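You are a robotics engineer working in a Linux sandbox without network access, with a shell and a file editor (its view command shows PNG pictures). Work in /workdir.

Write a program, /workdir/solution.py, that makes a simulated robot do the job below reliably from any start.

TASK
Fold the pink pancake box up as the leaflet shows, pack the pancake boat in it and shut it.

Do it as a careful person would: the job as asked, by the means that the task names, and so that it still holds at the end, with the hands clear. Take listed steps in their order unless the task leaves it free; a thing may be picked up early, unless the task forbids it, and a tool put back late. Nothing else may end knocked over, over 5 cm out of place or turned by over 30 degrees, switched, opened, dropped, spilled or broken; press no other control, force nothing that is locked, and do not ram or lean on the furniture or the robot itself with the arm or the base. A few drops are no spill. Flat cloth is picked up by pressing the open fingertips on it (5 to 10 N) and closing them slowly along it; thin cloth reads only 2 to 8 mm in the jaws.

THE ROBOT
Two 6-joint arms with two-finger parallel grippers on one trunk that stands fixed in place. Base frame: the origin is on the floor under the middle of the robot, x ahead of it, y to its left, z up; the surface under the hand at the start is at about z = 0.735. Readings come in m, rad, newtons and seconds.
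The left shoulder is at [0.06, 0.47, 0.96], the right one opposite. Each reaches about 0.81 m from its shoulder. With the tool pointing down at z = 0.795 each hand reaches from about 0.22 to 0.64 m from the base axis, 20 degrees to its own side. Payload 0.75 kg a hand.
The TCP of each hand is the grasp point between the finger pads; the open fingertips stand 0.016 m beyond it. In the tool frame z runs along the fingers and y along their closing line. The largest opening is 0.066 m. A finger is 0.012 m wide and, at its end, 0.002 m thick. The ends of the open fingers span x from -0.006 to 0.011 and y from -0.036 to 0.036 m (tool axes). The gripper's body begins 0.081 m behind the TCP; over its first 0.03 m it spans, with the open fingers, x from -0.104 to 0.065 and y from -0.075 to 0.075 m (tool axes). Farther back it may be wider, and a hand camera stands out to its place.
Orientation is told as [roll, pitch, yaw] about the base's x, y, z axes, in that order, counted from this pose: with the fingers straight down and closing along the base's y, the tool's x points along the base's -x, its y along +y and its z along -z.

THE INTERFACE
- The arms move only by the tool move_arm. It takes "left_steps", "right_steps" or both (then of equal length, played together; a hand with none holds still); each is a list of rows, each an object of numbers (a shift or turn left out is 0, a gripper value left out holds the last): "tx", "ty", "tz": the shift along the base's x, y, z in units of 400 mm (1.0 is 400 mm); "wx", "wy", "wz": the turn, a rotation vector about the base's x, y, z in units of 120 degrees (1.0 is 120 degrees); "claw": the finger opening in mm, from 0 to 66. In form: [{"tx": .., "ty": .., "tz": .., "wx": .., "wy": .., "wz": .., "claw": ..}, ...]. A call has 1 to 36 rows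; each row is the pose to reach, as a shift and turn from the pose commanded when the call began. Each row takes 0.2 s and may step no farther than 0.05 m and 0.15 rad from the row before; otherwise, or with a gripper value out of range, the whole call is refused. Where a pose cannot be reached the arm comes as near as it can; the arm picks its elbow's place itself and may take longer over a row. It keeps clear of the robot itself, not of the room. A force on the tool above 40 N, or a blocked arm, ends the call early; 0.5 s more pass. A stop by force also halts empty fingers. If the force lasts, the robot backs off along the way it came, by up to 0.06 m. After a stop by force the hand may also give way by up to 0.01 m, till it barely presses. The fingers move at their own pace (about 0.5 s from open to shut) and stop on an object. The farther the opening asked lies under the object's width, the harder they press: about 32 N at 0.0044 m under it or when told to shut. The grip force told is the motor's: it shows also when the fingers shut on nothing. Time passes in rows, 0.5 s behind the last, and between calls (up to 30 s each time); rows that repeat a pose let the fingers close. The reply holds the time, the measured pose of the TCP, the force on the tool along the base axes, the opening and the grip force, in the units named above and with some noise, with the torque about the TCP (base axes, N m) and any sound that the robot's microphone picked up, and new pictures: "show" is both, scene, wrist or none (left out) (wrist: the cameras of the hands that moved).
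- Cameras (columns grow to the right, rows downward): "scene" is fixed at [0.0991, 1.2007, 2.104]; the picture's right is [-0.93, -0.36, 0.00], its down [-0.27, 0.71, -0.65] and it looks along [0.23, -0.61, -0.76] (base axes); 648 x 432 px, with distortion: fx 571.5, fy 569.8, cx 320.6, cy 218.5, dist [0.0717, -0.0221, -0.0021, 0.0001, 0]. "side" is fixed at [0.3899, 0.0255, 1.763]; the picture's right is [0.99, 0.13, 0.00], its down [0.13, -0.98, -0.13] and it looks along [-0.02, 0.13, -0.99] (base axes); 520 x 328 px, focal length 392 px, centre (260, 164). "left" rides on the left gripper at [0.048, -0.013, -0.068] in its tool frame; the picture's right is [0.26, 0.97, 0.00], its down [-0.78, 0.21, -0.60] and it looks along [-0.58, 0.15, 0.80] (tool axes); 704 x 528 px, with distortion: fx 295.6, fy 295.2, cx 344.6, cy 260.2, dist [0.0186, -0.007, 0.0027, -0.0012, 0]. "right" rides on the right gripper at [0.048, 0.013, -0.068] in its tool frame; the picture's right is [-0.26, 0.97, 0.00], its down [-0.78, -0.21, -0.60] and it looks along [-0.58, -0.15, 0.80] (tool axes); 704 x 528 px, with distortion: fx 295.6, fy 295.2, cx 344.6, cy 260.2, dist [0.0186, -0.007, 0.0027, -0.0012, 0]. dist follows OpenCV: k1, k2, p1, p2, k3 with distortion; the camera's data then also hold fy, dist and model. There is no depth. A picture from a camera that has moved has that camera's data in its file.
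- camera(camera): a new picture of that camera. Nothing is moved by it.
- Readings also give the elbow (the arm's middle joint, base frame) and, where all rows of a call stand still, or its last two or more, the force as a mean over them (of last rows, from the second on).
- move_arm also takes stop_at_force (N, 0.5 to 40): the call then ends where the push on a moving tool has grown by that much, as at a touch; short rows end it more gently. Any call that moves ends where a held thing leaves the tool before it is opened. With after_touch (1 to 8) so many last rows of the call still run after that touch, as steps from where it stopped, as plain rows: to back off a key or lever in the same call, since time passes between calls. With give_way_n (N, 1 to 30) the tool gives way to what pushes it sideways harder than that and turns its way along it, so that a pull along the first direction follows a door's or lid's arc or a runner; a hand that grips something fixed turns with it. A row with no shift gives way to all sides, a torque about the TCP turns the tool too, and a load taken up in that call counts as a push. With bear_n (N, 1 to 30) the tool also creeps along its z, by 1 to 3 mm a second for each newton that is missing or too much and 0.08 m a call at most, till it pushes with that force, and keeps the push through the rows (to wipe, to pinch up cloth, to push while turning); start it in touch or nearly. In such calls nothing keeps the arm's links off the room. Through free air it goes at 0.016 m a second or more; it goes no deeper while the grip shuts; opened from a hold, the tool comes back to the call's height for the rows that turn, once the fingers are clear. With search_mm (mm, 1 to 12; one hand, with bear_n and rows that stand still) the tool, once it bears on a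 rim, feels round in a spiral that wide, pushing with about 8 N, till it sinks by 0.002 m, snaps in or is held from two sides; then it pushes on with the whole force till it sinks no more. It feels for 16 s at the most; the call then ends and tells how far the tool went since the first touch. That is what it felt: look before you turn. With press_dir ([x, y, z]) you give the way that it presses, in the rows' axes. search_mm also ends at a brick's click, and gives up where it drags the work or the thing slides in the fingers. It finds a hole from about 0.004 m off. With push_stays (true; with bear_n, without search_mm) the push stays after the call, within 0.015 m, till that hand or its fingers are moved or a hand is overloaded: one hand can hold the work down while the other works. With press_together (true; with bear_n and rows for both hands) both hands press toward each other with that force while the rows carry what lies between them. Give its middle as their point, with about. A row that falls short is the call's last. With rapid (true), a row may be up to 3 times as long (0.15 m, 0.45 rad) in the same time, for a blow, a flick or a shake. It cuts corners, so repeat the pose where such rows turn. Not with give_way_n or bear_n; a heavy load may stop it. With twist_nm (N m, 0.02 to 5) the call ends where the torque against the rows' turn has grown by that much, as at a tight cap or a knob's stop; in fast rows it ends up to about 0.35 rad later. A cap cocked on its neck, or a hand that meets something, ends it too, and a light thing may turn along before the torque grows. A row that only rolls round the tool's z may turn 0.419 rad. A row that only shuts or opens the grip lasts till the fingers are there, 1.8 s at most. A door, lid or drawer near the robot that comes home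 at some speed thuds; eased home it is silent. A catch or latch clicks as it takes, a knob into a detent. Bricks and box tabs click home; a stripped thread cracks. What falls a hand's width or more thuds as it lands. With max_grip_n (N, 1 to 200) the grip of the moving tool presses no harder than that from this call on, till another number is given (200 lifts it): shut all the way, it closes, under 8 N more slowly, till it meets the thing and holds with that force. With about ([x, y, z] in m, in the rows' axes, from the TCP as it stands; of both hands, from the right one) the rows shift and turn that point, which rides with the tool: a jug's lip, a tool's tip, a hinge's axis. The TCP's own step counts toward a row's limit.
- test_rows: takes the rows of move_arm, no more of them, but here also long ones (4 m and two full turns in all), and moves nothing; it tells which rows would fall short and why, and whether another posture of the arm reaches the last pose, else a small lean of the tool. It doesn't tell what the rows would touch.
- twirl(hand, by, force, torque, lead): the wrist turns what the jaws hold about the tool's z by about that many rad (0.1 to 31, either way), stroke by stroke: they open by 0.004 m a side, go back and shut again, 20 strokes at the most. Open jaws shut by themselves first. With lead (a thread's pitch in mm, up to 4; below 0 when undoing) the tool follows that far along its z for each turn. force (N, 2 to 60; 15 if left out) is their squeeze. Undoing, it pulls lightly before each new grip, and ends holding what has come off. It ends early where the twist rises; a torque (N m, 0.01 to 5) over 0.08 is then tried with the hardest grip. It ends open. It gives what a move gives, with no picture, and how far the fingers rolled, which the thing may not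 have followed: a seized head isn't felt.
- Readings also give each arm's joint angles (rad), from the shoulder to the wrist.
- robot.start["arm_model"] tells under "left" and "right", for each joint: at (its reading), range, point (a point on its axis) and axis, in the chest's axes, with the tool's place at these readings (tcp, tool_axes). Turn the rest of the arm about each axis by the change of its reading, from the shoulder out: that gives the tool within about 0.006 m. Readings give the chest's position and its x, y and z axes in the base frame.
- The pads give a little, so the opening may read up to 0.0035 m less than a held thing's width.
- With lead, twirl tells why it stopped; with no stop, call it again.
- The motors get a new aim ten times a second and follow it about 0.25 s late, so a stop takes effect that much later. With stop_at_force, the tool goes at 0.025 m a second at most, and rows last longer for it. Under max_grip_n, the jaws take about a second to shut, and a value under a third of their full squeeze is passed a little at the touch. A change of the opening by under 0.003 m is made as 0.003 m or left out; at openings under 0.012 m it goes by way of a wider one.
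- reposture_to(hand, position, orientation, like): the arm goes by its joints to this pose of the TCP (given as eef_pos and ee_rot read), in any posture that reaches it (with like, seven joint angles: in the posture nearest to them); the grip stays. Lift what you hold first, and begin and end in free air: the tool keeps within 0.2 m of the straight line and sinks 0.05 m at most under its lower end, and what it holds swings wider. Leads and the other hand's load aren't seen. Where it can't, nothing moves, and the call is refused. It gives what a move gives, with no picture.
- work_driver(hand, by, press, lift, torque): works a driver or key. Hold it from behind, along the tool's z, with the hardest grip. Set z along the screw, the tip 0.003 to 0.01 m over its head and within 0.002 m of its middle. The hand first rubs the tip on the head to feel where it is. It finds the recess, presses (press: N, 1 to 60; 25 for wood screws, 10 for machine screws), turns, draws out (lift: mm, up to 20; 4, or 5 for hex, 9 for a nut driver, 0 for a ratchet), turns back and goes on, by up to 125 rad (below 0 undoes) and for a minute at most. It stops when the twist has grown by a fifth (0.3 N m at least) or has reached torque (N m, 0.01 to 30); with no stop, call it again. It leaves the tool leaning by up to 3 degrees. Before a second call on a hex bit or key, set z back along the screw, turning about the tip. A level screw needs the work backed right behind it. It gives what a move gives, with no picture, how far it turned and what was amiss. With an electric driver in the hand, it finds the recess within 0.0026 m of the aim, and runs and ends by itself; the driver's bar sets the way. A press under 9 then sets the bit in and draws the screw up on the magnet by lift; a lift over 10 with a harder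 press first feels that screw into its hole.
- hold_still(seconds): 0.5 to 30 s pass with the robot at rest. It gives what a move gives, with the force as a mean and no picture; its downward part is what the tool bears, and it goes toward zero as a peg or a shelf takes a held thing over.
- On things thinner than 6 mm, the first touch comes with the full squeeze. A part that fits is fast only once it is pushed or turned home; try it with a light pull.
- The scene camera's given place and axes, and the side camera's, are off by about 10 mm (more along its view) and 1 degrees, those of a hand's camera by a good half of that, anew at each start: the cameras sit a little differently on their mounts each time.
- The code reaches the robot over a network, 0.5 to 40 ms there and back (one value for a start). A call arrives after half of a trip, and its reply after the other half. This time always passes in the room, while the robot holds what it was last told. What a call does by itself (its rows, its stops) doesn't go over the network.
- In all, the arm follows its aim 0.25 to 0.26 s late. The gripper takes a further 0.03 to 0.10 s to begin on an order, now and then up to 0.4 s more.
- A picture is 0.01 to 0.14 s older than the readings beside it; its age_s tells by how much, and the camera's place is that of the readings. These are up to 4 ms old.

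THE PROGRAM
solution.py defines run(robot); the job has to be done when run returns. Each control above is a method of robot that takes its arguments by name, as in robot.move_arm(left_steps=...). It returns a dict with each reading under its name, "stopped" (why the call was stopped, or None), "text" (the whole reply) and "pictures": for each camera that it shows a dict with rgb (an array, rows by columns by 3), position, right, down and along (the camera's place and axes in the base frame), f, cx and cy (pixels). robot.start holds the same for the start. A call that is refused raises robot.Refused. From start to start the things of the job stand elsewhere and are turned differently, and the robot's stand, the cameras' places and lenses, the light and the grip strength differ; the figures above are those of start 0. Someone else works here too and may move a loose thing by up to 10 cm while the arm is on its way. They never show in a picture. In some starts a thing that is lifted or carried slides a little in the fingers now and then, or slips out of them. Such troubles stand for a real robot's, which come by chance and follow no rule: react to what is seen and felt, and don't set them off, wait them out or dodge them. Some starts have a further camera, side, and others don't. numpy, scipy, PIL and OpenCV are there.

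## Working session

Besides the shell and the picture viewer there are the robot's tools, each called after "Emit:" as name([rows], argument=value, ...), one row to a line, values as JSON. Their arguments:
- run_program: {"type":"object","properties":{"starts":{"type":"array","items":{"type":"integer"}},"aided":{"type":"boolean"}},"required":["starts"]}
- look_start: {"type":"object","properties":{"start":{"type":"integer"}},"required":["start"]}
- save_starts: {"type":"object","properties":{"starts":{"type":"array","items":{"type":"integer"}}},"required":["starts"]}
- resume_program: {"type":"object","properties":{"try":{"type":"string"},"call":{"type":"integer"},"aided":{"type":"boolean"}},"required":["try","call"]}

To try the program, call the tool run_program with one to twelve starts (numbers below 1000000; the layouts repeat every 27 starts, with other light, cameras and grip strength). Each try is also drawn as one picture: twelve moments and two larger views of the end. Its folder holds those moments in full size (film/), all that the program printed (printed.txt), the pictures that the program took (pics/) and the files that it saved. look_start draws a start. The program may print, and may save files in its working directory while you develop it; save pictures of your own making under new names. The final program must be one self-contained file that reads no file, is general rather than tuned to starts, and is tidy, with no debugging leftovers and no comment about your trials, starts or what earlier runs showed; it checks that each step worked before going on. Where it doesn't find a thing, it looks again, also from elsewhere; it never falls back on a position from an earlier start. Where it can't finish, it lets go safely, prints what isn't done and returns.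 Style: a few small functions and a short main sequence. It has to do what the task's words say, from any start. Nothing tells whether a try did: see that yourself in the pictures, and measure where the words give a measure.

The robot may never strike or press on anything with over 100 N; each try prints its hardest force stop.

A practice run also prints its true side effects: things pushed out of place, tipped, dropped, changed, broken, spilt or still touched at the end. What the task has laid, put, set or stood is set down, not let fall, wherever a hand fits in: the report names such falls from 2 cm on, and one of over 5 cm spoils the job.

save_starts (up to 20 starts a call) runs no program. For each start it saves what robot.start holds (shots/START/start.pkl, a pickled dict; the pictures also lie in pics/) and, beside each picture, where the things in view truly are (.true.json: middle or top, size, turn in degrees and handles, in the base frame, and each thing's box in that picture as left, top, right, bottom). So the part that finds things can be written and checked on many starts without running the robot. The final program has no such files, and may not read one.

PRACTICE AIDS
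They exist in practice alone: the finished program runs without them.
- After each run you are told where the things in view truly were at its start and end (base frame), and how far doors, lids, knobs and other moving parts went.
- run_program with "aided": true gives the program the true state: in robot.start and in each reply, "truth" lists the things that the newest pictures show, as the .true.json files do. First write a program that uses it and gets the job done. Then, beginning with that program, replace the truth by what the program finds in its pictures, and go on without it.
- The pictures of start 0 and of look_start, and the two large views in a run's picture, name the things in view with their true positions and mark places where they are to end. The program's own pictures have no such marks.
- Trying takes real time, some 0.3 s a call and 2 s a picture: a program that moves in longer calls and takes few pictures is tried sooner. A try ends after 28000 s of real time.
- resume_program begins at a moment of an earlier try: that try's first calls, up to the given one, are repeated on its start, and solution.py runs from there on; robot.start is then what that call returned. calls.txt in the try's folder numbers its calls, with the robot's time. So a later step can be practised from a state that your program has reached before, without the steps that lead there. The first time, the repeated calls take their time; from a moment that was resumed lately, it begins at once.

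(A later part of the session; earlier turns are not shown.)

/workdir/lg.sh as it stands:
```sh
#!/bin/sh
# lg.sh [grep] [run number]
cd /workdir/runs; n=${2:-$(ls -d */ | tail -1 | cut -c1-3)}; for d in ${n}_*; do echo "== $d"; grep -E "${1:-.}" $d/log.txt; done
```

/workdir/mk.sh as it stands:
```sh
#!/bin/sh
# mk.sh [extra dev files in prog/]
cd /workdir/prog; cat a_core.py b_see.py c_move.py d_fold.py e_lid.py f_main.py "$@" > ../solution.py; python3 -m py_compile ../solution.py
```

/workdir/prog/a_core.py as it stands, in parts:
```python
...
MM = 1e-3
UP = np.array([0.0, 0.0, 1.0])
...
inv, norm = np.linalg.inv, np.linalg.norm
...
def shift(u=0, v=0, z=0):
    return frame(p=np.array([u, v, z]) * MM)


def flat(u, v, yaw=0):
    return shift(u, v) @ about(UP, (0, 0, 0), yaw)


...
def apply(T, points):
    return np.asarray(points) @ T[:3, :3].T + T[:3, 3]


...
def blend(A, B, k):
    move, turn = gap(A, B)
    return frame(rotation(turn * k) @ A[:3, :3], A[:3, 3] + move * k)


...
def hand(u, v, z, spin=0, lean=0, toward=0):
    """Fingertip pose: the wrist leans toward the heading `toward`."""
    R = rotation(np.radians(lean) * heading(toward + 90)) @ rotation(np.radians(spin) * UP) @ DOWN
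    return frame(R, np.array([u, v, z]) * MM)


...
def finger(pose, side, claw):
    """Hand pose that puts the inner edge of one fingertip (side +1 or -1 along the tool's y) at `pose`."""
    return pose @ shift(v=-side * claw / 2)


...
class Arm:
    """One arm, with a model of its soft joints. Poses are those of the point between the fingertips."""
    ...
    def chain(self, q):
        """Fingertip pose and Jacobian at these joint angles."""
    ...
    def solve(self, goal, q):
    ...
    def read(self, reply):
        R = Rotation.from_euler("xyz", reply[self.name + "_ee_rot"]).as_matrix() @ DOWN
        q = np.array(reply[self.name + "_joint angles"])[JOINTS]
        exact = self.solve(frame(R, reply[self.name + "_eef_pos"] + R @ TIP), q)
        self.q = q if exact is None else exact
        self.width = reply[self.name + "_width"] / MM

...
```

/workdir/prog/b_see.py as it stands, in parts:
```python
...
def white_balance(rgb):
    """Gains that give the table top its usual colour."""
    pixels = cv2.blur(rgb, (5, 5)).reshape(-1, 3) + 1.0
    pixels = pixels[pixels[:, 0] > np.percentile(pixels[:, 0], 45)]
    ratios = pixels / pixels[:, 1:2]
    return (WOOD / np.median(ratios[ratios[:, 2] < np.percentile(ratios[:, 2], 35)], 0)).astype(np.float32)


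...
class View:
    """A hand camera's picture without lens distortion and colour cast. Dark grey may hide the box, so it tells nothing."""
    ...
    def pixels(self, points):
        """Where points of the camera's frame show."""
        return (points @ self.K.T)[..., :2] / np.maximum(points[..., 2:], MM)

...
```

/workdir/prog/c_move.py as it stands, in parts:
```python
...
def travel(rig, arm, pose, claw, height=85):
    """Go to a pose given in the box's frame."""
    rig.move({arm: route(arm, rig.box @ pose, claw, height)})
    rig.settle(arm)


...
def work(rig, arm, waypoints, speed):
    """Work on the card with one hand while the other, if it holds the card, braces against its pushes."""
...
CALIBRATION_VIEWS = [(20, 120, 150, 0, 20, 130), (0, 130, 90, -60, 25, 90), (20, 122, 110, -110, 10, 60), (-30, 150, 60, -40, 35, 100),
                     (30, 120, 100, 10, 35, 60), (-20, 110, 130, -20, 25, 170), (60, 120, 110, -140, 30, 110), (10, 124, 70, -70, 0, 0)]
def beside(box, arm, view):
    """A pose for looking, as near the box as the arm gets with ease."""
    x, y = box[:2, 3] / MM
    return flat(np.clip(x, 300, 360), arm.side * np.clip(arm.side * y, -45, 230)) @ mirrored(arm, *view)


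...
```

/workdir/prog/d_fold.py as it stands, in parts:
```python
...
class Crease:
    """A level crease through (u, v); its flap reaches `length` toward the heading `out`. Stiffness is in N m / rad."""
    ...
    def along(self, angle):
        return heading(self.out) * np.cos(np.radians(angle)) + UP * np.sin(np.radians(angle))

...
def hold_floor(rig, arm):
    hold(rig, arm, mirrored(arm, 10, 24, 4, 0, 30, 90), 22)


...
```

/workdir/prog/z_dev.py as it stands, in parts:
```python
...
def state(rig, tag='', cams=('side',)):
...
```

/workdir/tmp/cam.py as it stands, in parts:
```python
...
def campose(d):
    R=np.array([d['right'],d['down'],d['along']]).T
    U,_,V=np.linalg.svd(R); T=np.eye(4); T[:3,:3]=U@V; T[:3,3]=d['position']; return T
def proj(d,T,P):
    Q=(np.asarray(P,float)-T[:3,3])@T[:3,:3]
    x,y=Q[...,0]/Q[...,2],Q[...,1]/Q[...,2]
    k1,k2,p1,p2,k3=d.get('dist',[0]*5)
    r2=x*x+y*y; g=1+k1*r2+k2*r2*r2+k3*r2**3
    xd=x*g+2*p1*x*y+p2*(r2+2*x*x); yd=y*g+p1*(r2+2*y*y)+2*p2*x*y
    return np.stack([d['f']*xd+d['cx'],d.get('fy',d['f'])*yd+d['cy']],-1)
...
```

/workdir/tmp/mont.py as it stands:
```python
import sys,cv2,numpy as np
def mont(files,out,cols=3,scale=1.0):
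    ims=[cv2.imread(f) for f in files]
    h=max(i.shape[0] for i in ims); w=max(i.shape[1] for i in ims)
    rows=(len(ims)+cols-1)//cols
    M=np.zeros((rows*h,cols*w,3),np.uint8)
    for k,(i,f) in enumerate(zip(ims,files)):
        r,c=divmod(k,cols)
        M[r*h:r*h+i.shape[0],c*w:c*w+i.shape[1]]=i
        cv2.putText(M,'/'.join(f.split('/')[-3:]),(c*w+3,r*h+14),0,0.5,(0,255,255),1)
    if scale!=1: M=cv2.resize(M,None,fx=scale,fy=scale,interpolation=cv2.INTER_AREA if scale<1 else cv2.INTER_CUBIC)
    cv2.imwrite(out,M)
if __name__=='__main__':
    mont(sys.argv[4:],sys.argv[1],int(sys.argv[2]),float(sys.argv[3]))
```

```bash
cd /workdir && cat runs/029_start10/log.txt | head -12 | cut -c1-200; cat > prog/x.py <<'E'
RESUME,STOP=('044_start10',5),5
def fold_front(rig, arm):
    other, back, front = rig.other(arm), Crease(59, -20 * arm.side, 0, 58, 0.5), Crease(-59, 76 * arm.side, 180, 58, 0.5)
    def rocker(angle):
        return hand(*(back.point + 48 * back.along(angle) + 2.5 * UP), 0, 30, 90 * other.side)
    def wedge(angle, out=0):
        return shift(v=out * arm.side) @ finger(hand(*(front.point + 46 * front.along(angle)), 0, 48, 90 * arm.side), arm.side, 64)
    rest = rig.angles["back"]
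    travel(rig, arm, wedge(4, 90), 64); state(rig,'out',['side','right'])
    travel(rig, other, rocker(rest + 18), 0); state(rig,'above')
    work(rig, other, [rocker(rest - 9)], 4); state(rig,'rocked',['side','right'])
    work(rig, arm, [wedge(4,45)], 10); state(rig,'half',['side','right'])
    work(rig, arm, [wedge(4)], 10); state(rig,'in',['side','right'])
    work(rig, other, [rocker(rest + 15)], 5); state(rig,'released',['side','right'])
    hold_floor(rig, other); state(rig,'held',['side','right'])
    raise SystemExit
E
./mk.sh z_dev.py x.py
cat > tmp/t.py <<'E'
import pickle,glob
for f in 'a_core b_see c_move'.split(): exec(open(f'/workdir/prog/{f}.py').read())
L=Arm('left',pickle.load(open('/workdir/shots/21/start.pkl','rb'))); q=L.q
for v in CALIBRATION_VIEWS:
    A=L.base@L.chain(q)[0]
    for k in np.linspace(0,1,10): q=L.solve(inv(L.base)@blend(A,beside(flat(408,269,30),L,v),k),q)
    print(v,np.degrees(q).round())
def load(r):
    class A: pass
    a=A(); a.balance=r['balance']; a.mount=np.eye(4); a.pose=lambda:r['camera']; a.q=r['q']; a.width=r['width']
    return View(dict(r,rgb=cv2.imdecode(r['rgb'],1)),a)
ims=[]
for f in sorted(glob.glob('/workdir/runs/044_start9/boat*.pkl'))[:4]:
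    v=load(pickle.load(open(f,'rb'))['view']); ims.append(np.uint8(np.clip(v.rgb,0,255))[::2,::2,::-1])
cv2.imwrite('/workdir/tmp/a.png',np.hstack(ims))
E
python3 tmp/t.py
```

```text
#93  box [61 0 1] -0.0 t0 LbE=90 RbE=98 Rlidwing=-1 bW=30 lid=-1 | l tip [94 26 86] err [3 1 1] F [1 -1 -5]
#97   rocked box [63 0 13] -0.0 t12 LbE=90 RbE=98 Rlidwing=-1 bW=30 lid=-1 | l tip [164 18 21] err [-1 -2 0] F [-8 6 2]
STOPPED stopped in row 5 (right hand): the force on the tool passed its limit at 43 N (the readings are from after the stop); the commanded pose is now the measured one []
#100   under box [63 0 13] -0.0 t12 LbE=90 RbE=98 Rlidwing=-1 bW=30 lid=-1 | r tip [-35 -130 29] err [0 0 0] F [-1 0 0]
#105   held box [61 0 0] -0.0 t0 LbE=90 RbE=98 RfE=5 bW=30 lid=-1 | l tip [76 21 3] err [1 1 -1] F [0 -1 26]
#107   lifted box [61 1 0] -0.0 t0 LbE=90 RbE=98 RfE=33 bW=30 fW=41 lid=-1 | l tip [76 21 3] err [1 1 -1] F [4 0 29] | r tip [-30 -70 46] err [0 -11 -14] F [-7 -8 -13]
#110 free box [61 1 0] -0.0 t0 LbE=90 RbE=98 RfE=16 bW=30 fW=22 lid=-1 | l tip [76 21 3] err [1 1 -1] F [0 1 30] | r tip [-42 -149 39] err [0 1 -1] F [1 3 -4]
SAVED lifted call 110
#113   over box [62 1 0] 0.6 t0 LbE=90 LfE=-78 RbE=98 RfE=-78 Rlidwing=-1 bW=30 fW=162 lid=-1 | l tip [76 22 3] err [1 2 -1] F [3 1 29] | r tip [81 -55 32] err [5 -6 2] F [-9 -7 24] CLEAR 4
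#116 free box [62 1 0] 0.6 t0 LbE=90 LfE=-45 RbE=98 RfE=-45 bW=30 fW=96 lid=-1 | l tip [76 22 3] err [1 2 -1] F [-6 8 30] | r tip [1 -49 77] err [0 1 0] F [0 0 -4]
SAVED front call 116
STOPPED stopped in row 9 (right hand): the force on the tool passed its limit at 50 N (the readings are from after the stop); the commanded pose is now the measured one []
(20, 120, 150, 0, 20, 130) [ 13.  -4. 130.  19.  40.  -0.]
(0, 130, 90, -60, 25, 90) [  4.   9. 130.  36.  45. -83.]
(20, 122, 110, -110, 10, 60) [  15.   11.  118.   12.   55. -102.]
(-30, 150, 60, -40, 35, 100) [ -7.  12. 142.  60.  42. -98.]
(30, 120, 100, 10, 35, 60) [  2.  23. 109.  33.  70.  -6.]
(-20, 110, 130, -20, 25, 170) [ 31. -10. 143. -21.  25.  28.]
(60, 120, 110, -140, 30, 110) [   4.   10.  125.   44.   41. -170.]
(10, 124, 70, -70, 0, 0) [ 21.  13. 123.  -0.  43. -49.]
```

View /workdir/tmp/a.png

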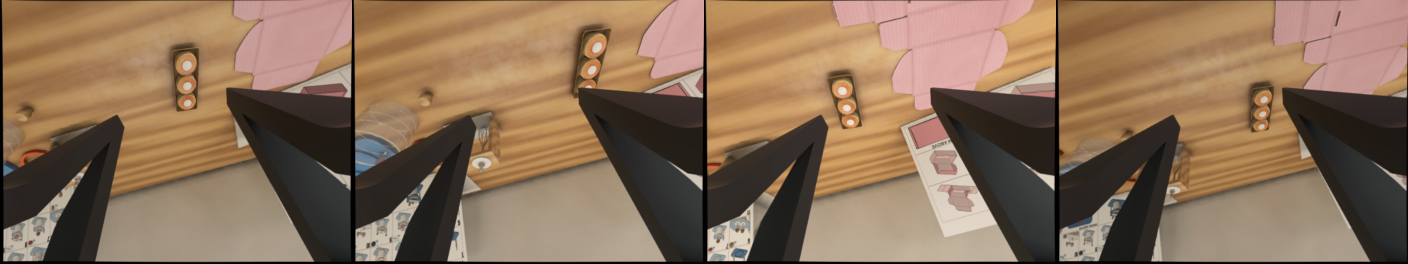

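Emit:
resume_program(try="044_start10", call=143, aided=true)

```text
start 10: the program ran to its end; ended at 355 s after 28 calls; force stops 0; side effects: pancake box is still touched; pancake box right front ear is still touched; picture: runs/045_start10/film.png
truly, at the start (base frame, m): pink pancake box middle [0.305, 0.002, 0.736], turned -92.0 degrees; pancake boat middle [0.484, -0.24, 0.753], turned 55.0 degrees; pink pancake box inside top [0.309, 0.001, 0.738], turned -92.0 degrees; pink pancake box left outer wall middle [0.309, 0.129, 0.736], turned to -0.0 degrees (shut 90.0, open 0.0); pink pancake box left back ear middle [0.395, 0.12, 0.736], turned to 0.0 degrees (shut 90.0, open 0.0); pink pancake box left wall top middle [0.31, 0.161, 0.736], turned to 0.0 degrees (shut 90.0, open 0.0); pink pancake box left inner wall middle [0.311, 0.193, 0.736], turned to 0.0 degrees (shut 90.0, open 0.0); pink pancake box right inner wall middle [0.3, -0.19, 0.736], turned to 0.0 degrees (shut 90.0, open 0.0); pink pancake box back wall middle [0.393, -0.001, 0.736], turned to -0.0 degrees (shut 90.0, open 0.0); pink pancake box left front ear middle [0.222, 0.125, 0.736], turned to -0.0 degrees (shut 90.0, open 0.0); pink pancake box right wall top middle [0.301, -0.158, 0.736], turned to 0.0 degrees (shut 90.0, open 0.0); pink pancake box left lid wing middle [0.484, 0.105, 0.736], turned to 0.0 degrees (shut 90.0, open 0.0); pink pancake box right outer wall middle [0.302, -0.126, 0.736], turned to -0.0 degrees (shut 90.0, open 0.0); pink pancake box front wall middle [0.218, 0.004, 0.736], turned to 0.0 degrees (shut 90.0, open 0.0); pink pancake box right back ear middle [0.389, -0.122, 0.736], turned to 0.0 degrees (shut 90.0, open 0.0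); pink pancake box lid middle [0.48, -0.003, 0.736], turned to -0.0 degrees (shut 90.0, open 0.0)
truly, at the end (base frame, m): pink pancake box middle [0.374, 0.026, 0.736], turned -94.0 degrees; pancake boat middle [0.483, -0.253, 0.753], turned 90.0 degrees; pink pancake box inside top [0.378, 0.026, 0.738], turned -94.0 degrees; pink pancake box right front ear middle [0.28, -0.085, 0.751], turned to 32.3 degrees (shut 90.0, open 0.0); pink pancake box back wall middle [0.458, 0.02, 0.751], turned to 30.5 degrees (shut 90.0, open 0.0); pink pancake box front wall middle [0.287, 0.032, 0.737], turned to 0.6 degrees (shut 90.0, open 0.0); pink pancake box left back ear middle [0.45, 0.116, 0.773], turned to 90.0 degrees (shut 90.0, open 0.0); pink pancake box right outer wall middle [0.365, -0.101, 0.736], turned to -0.0 degrees (shut 90.0, open 0.0); pink pancake box left outer wall middle [0.383, 0.153, 0.737], turned to 0.0 degrees (shut 90.0, open 0.0); pink pancake box right back ear middle [0.438, -0.068, 0.773], turned to 102.6 degrees (shut 90.0, open 0.0); pink pancake box right wall top middle [0.363, -0.133, 0.737], turned to 0.1 degrees (shut 90.0, open 0.0); pink pancake box left front ear middle [0.296, 0.153, 0.737], turned to 0.2 degrees (shut 90.0, open 0.0); pink pancake box right inner wall middle [0.361, -0.165, 0.737], turned to -0.0 degrees (shut 90.0, open 0.0); pink pancake box left wall top middle [0.386, 0.185, 0.737], turned to 0.1 degrees (shut 90.0, open 0.0); pink pancake box lid middle [0.533, 0.015, 0.794], turned to -1.2 degrees (shut 90.0, open 0.0); pink pancake box left inner wall middle [0.388, 0.217, 0.737], turned to -0.0 degrees (shut 90.0, open 0.0)
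truly, parts that move: pink pancake box left outer wall turns from 90 (shut) to 0 (open) degrees: -0 at the start, -0 to 0.2 on the way, 0 at the end; pink pancake box left back ear turns from 90 (shut) to 0 (open) degrees: 0 at the start, 0 to 172 on the way, 90 at the end; pink pancake box left wall top turns from 90 (shut) to 0 (open) degrees: 0 at the start, 0 to 0.1 on the way, 0.1 at the end; pink pancake box left inner wall turns from 90 (shut) to 0 (open) degrees: 0 at the start, 0 to 0 on the way, -0 at the end; pink pancake box right inner wall turns from 90 (shut) to 0 (open) degrees: 0 at the start, 0 to 0 on the way, -0 at the end; pink pancake box back wall turns from 90 (shut) to 0 (open) degrees: -0 at the start, -0 to 67.7 on the way, 30.5 at the end; pink pancake box left front ear turns from 90 (shut) to 0 (open) degrees: -0 at the start, -0 to 0.2 on the way, 0.2 at the end; pink pancake box right wall top turns from 90 (shut) to 0 (open) degrees: 0 at the start, 0 to 0.1 on the way, 0.1 at the end
```

```bash
cd /workdir && ./lg.sh | cut -c1-170; python3 tmp/mont.py tmp/a.png 3 0.6 $(ls runs/045_start10/pics/*right.png | tail -6)
```

```text
== 045_start10
#143 0s STEP 5 fold_front
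#147 331s out moved 0,0,0.0 t0 LbE=90 RbE=103 b=31 |l [-20 148 151] e[0 -2 1] F[-1 1 1] w66.0 |r [-104 -144 28] e[1 1 0] F[-3 -1 3] w66.0
#152 340s above moved 0,0,0.0 t0 |l [91 20 40] e[0 0 1] F[0 -1 -4] w0.0 |r [-103 -143 28] e[2 1 0] F[-1 -1 2] w66.0
#155 342s rocked moved 2,0,0.0 t13 |l [104 20 21] e[1 0 0] F[-7 6 2] w0.0 |r [-103 -143 28] e[2 1 0] F[-1 -1 1] w66.0
#158 344s half moved 2,0,0.0 t13 |l [105 19 21] e[1 -1 0] F[-7 6 2] w0.0 |r [-106 -101 28] e[-1 -2 0] F[-3 -3 3] w66.0
#161 346s in moved 9,17,-2.9 t15 RfE=3 |l [105 19 21] e[1 -1 0] F[-6 5 2] w0.0 |r [-105 -56 26] e[-1 -1 -2] F[-2 -5 3] w63.0
#164 347s released moved 9,18,-2.9 t15 |l [92 21 37] e[-1 1 -1] F[8 -7 -4] w0.0 |r [-105 -55 26] e[0 -1 -2] F[-2 -3 3] w63.0
#171 354s held moved 11,23,-4.0 t0 RfE=32 |l [10 25 3] e[0 1 -1] F[-2 4 32] w0.0 |r [-105 -54 26] e[-1 0 -2] F[-1 -3 1] w63.0
#171 354s STOP
```

View /workdir/tmp/a.png

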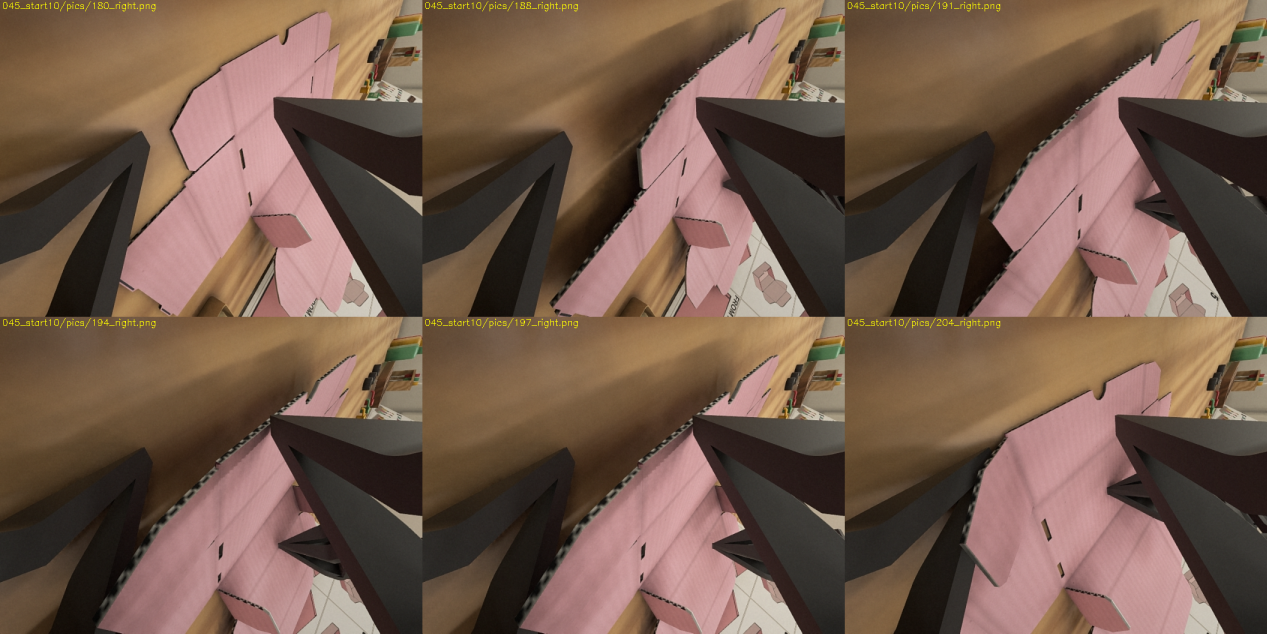

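```bash
cd /workdir && cat > tmp/t.py <<'E'
import pickle,glob,json,sys
sys.path.insert(0,'/workdir/tmp')
import cam
for f in 'a_core b_see c_move'.split(): exec(open(f'/workdir/prog/{f}.py').read())
out=[]
for s in range(27):
    d=cam.load(f'/workdir/shots/{s}/pics/000_side.png'); T=cam.campose(d)
    x,y=np.meshgrid(np.arange(520,760),np.arange(-140,141),indexing='ij')
    m=cam.proj(d,T,np.stack([x,y,0*x+735],-1)*MM).astype(np.float32); im=cv2.remap(d['rgb'],m[...,0],m[...,1],1).astype(np.float32)*white_balance(d['rgb'])+1
    w=cv2.erode(np.uint8((im[...,0]<1.15*im[...,1])&(im[...,2]>.8*im[...,1])&(im[...,1]>120)),np.ones((3,3)))
    f=lambda a:int(520+np.argmax(a.sum(1)>3)) if a.sum()>20 else 999
    out.append((f(w[:,55:226]),f(w),s))
print(sorted(out))
def load(r):
    class A: pass
    a=A(); a.balance=r['balance']; a.mount=np.eye(4); a.pose=lambda:r['camera']; a.q=r['q']; a.width=r['width']
    return View(dict(r,rgb=cv2.imdecode(r['rgb'],1)),a)
for f in sorted(glob.glob('/workdir/runs/044_start*/boat*.pkl')):
    view=load(pickle.load(open(f,'rb'))['view'])
    x, y = np.meshgrid(np.arange(200, 760), np.arange(-520, 420), indexing="ij")
    plan = view.pixels(apply(inv(view.camera), np.stack([x, y, np.full(x.shape, 33)], -1) * MM))
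    r, g, b = cv2.split(cv2.remap(view.rgb, plan.astype(np.float32), None, cv2.INTER_LINEAR) + 1)
    _, _, stats, middles = cv2.connectedComponentsWithStats(np.uint8((b > 0.78 * g) & (r < 1.25 * g) & (g > 80)))
    o=''
    for m,s in zip(middles,stats):
        if 130<s[4]<600 and 380<m[1]+200<590 and -330<m[0]-520<-140:
            a=np.linspace(0,6.28,24); ring=[c[np.int32(m[1]+14*np.cos(a)),np.int32(m[0]+14*np.sin(a))] for c in(r,g,b)]
            o+=' (%d,%d a%d rg%.2f bg%.2f)'%(m[1]+200,m[0]-520,s[4],np.median(ring[0]/ring[1]),np.median(ring[2]/ring[1]))
    print(f[20:-4],o)
E
python3 tmp/t.py
```

```text
[(520, 520, 5), (520, 520, 26), (528, 528, 21), (533, 520, 18), (538, 534, 13), (594, 594, 4), (596, 596, 22), (601, 590, 15), (607, 596, 25), (613, 612, 14), (613, 613, 24), (620, 520, 0), (621, 607, 17), (628, 619, 9), (630, 624, 10), (634, 632, 7), (639, 633, 12), (640, 626, 23), (646, 520, 19), (654, 637, 16), (656, 651, 8), (660, 520, 3), (661, 645, 20), (661, 649, 6), (668, 666, 1), (710, 700, 11), (999, 520, 2)]
art10/boat031  (453,-275 a299 rg1.51 bg0.64) (479,-239 a298 rg1.48 bg0.67) (504,-203 a292 rg1.51 bg0.62)
art10/boat033  (453,-277 a267 rg1.67 bg0.57) (478,-242 a272 rg1.60 bg0.62) (503,-207 a276 rg1.60 bg0.57)
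art10/boat047  (478,-297 a295 rg1.51 bg0.65) (478,-253 a303 rg1.47 bg0.66) (478,-209 a303 rg1.46 bg0.68)
art12/boat031  (497,-175 a302 rg1.49 bg0.63) (501,-219 a294 rg1.54 bg0.62) (505,-264 a302 rg1.51 bg0.63)
art12/boat033  (498,-178 a282 rg1.65 bg0.54) (502,-221 a281 rg1.60 bg0.61) (507,-264 a278 rg1.58 bg0.61)
art12/boat055  (479,-302 a298 rg1.48 bg0.65) (479,-258 a303 rg1.49 bg0.65) (479,-214 a301 rg1.47 bg0.67)
art9/boat031  (430,-255 a131 rg1.27 bg0.75) (432,-230 a199 rg1.25 bg0.76) (466,-164 a318 rg1.42 bg0.67) (510,-172 a305 rg1.48 bg0.65) (553,-179 a298 rg1.53 bg0.60)
art9/boat033  (468,-164 a304 rg1.45 bg0.64) (512,-171 a299 rg1.52 bg0.61)
art9/boat035  (464,-164 a301 rg1.43 bg0.66) (507,-171 a302 rg1.51 bg0.62) (550,-178 a290 rg1.54 bg0.57)
art9/boat037  (465,-166 a291 rg1.54 bg0.58) (509,-173 a290 rg1.55 bg0.57) (553,-181 a293 rg1.56 bg0.57)
art9/boat040  (469,-163 a286 rg1.67 bg0.55) (512,-171 a280 rg1.67 bg0.59) (555,-178 a280 rg1.54 bg0.58)
art9/boat056  (477,-301 a314 rg1.40 bg0.69) (477,-257 a312 rg1.43 bg0.68) (477,-212 a318 rg1.40 bg0.69)
art9/boat058  (433,-258 a488 rg1.27 bg0.75) (479,-301 a318 rg1.40 bg0.70) (479,-257 a312 rg1.44 bg0.68) (479,-212 a315 rg1.41 bg0.67)
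art9/boat060  (475,-300 a301 rg1.51 bg0.62) (475,-256 a298 rg1.51 bg0.63) (475,-212 a297 rg1.47 bg0.64)
```

```bash
cd /workdir; ls; ls prog; wc -l prog/*.py; cat mk.sh
```

```text
__pycache__
keep
lg.sh
lp.sh
mk.sh
pics
prog
runs
shots
solution.py
src
start0
tmp
a_core.py
b_see.py
c_move.py
d_fold.py
e_lid.py
f_main.py
x.py
z_dev.py
  304 prog/a_core.py
  251 prog/b_see.py
  153 prog/c_move.py
  209 prog/d_fold.py
  195 prog/e_lid.py
   76 prog/f_main.py
   16 prog/x.py
  123 prog/z_dev.py
 1327 total
#!/bin/sh
# mk.sh [extra dev files in prog/]
cd /workdir/prog; cat a_core.py b_see.py c_move.py d_fold.py e_lid.py f_main.py "$@" > ../solution.py; python3 -m py_compile ../solution.py
```

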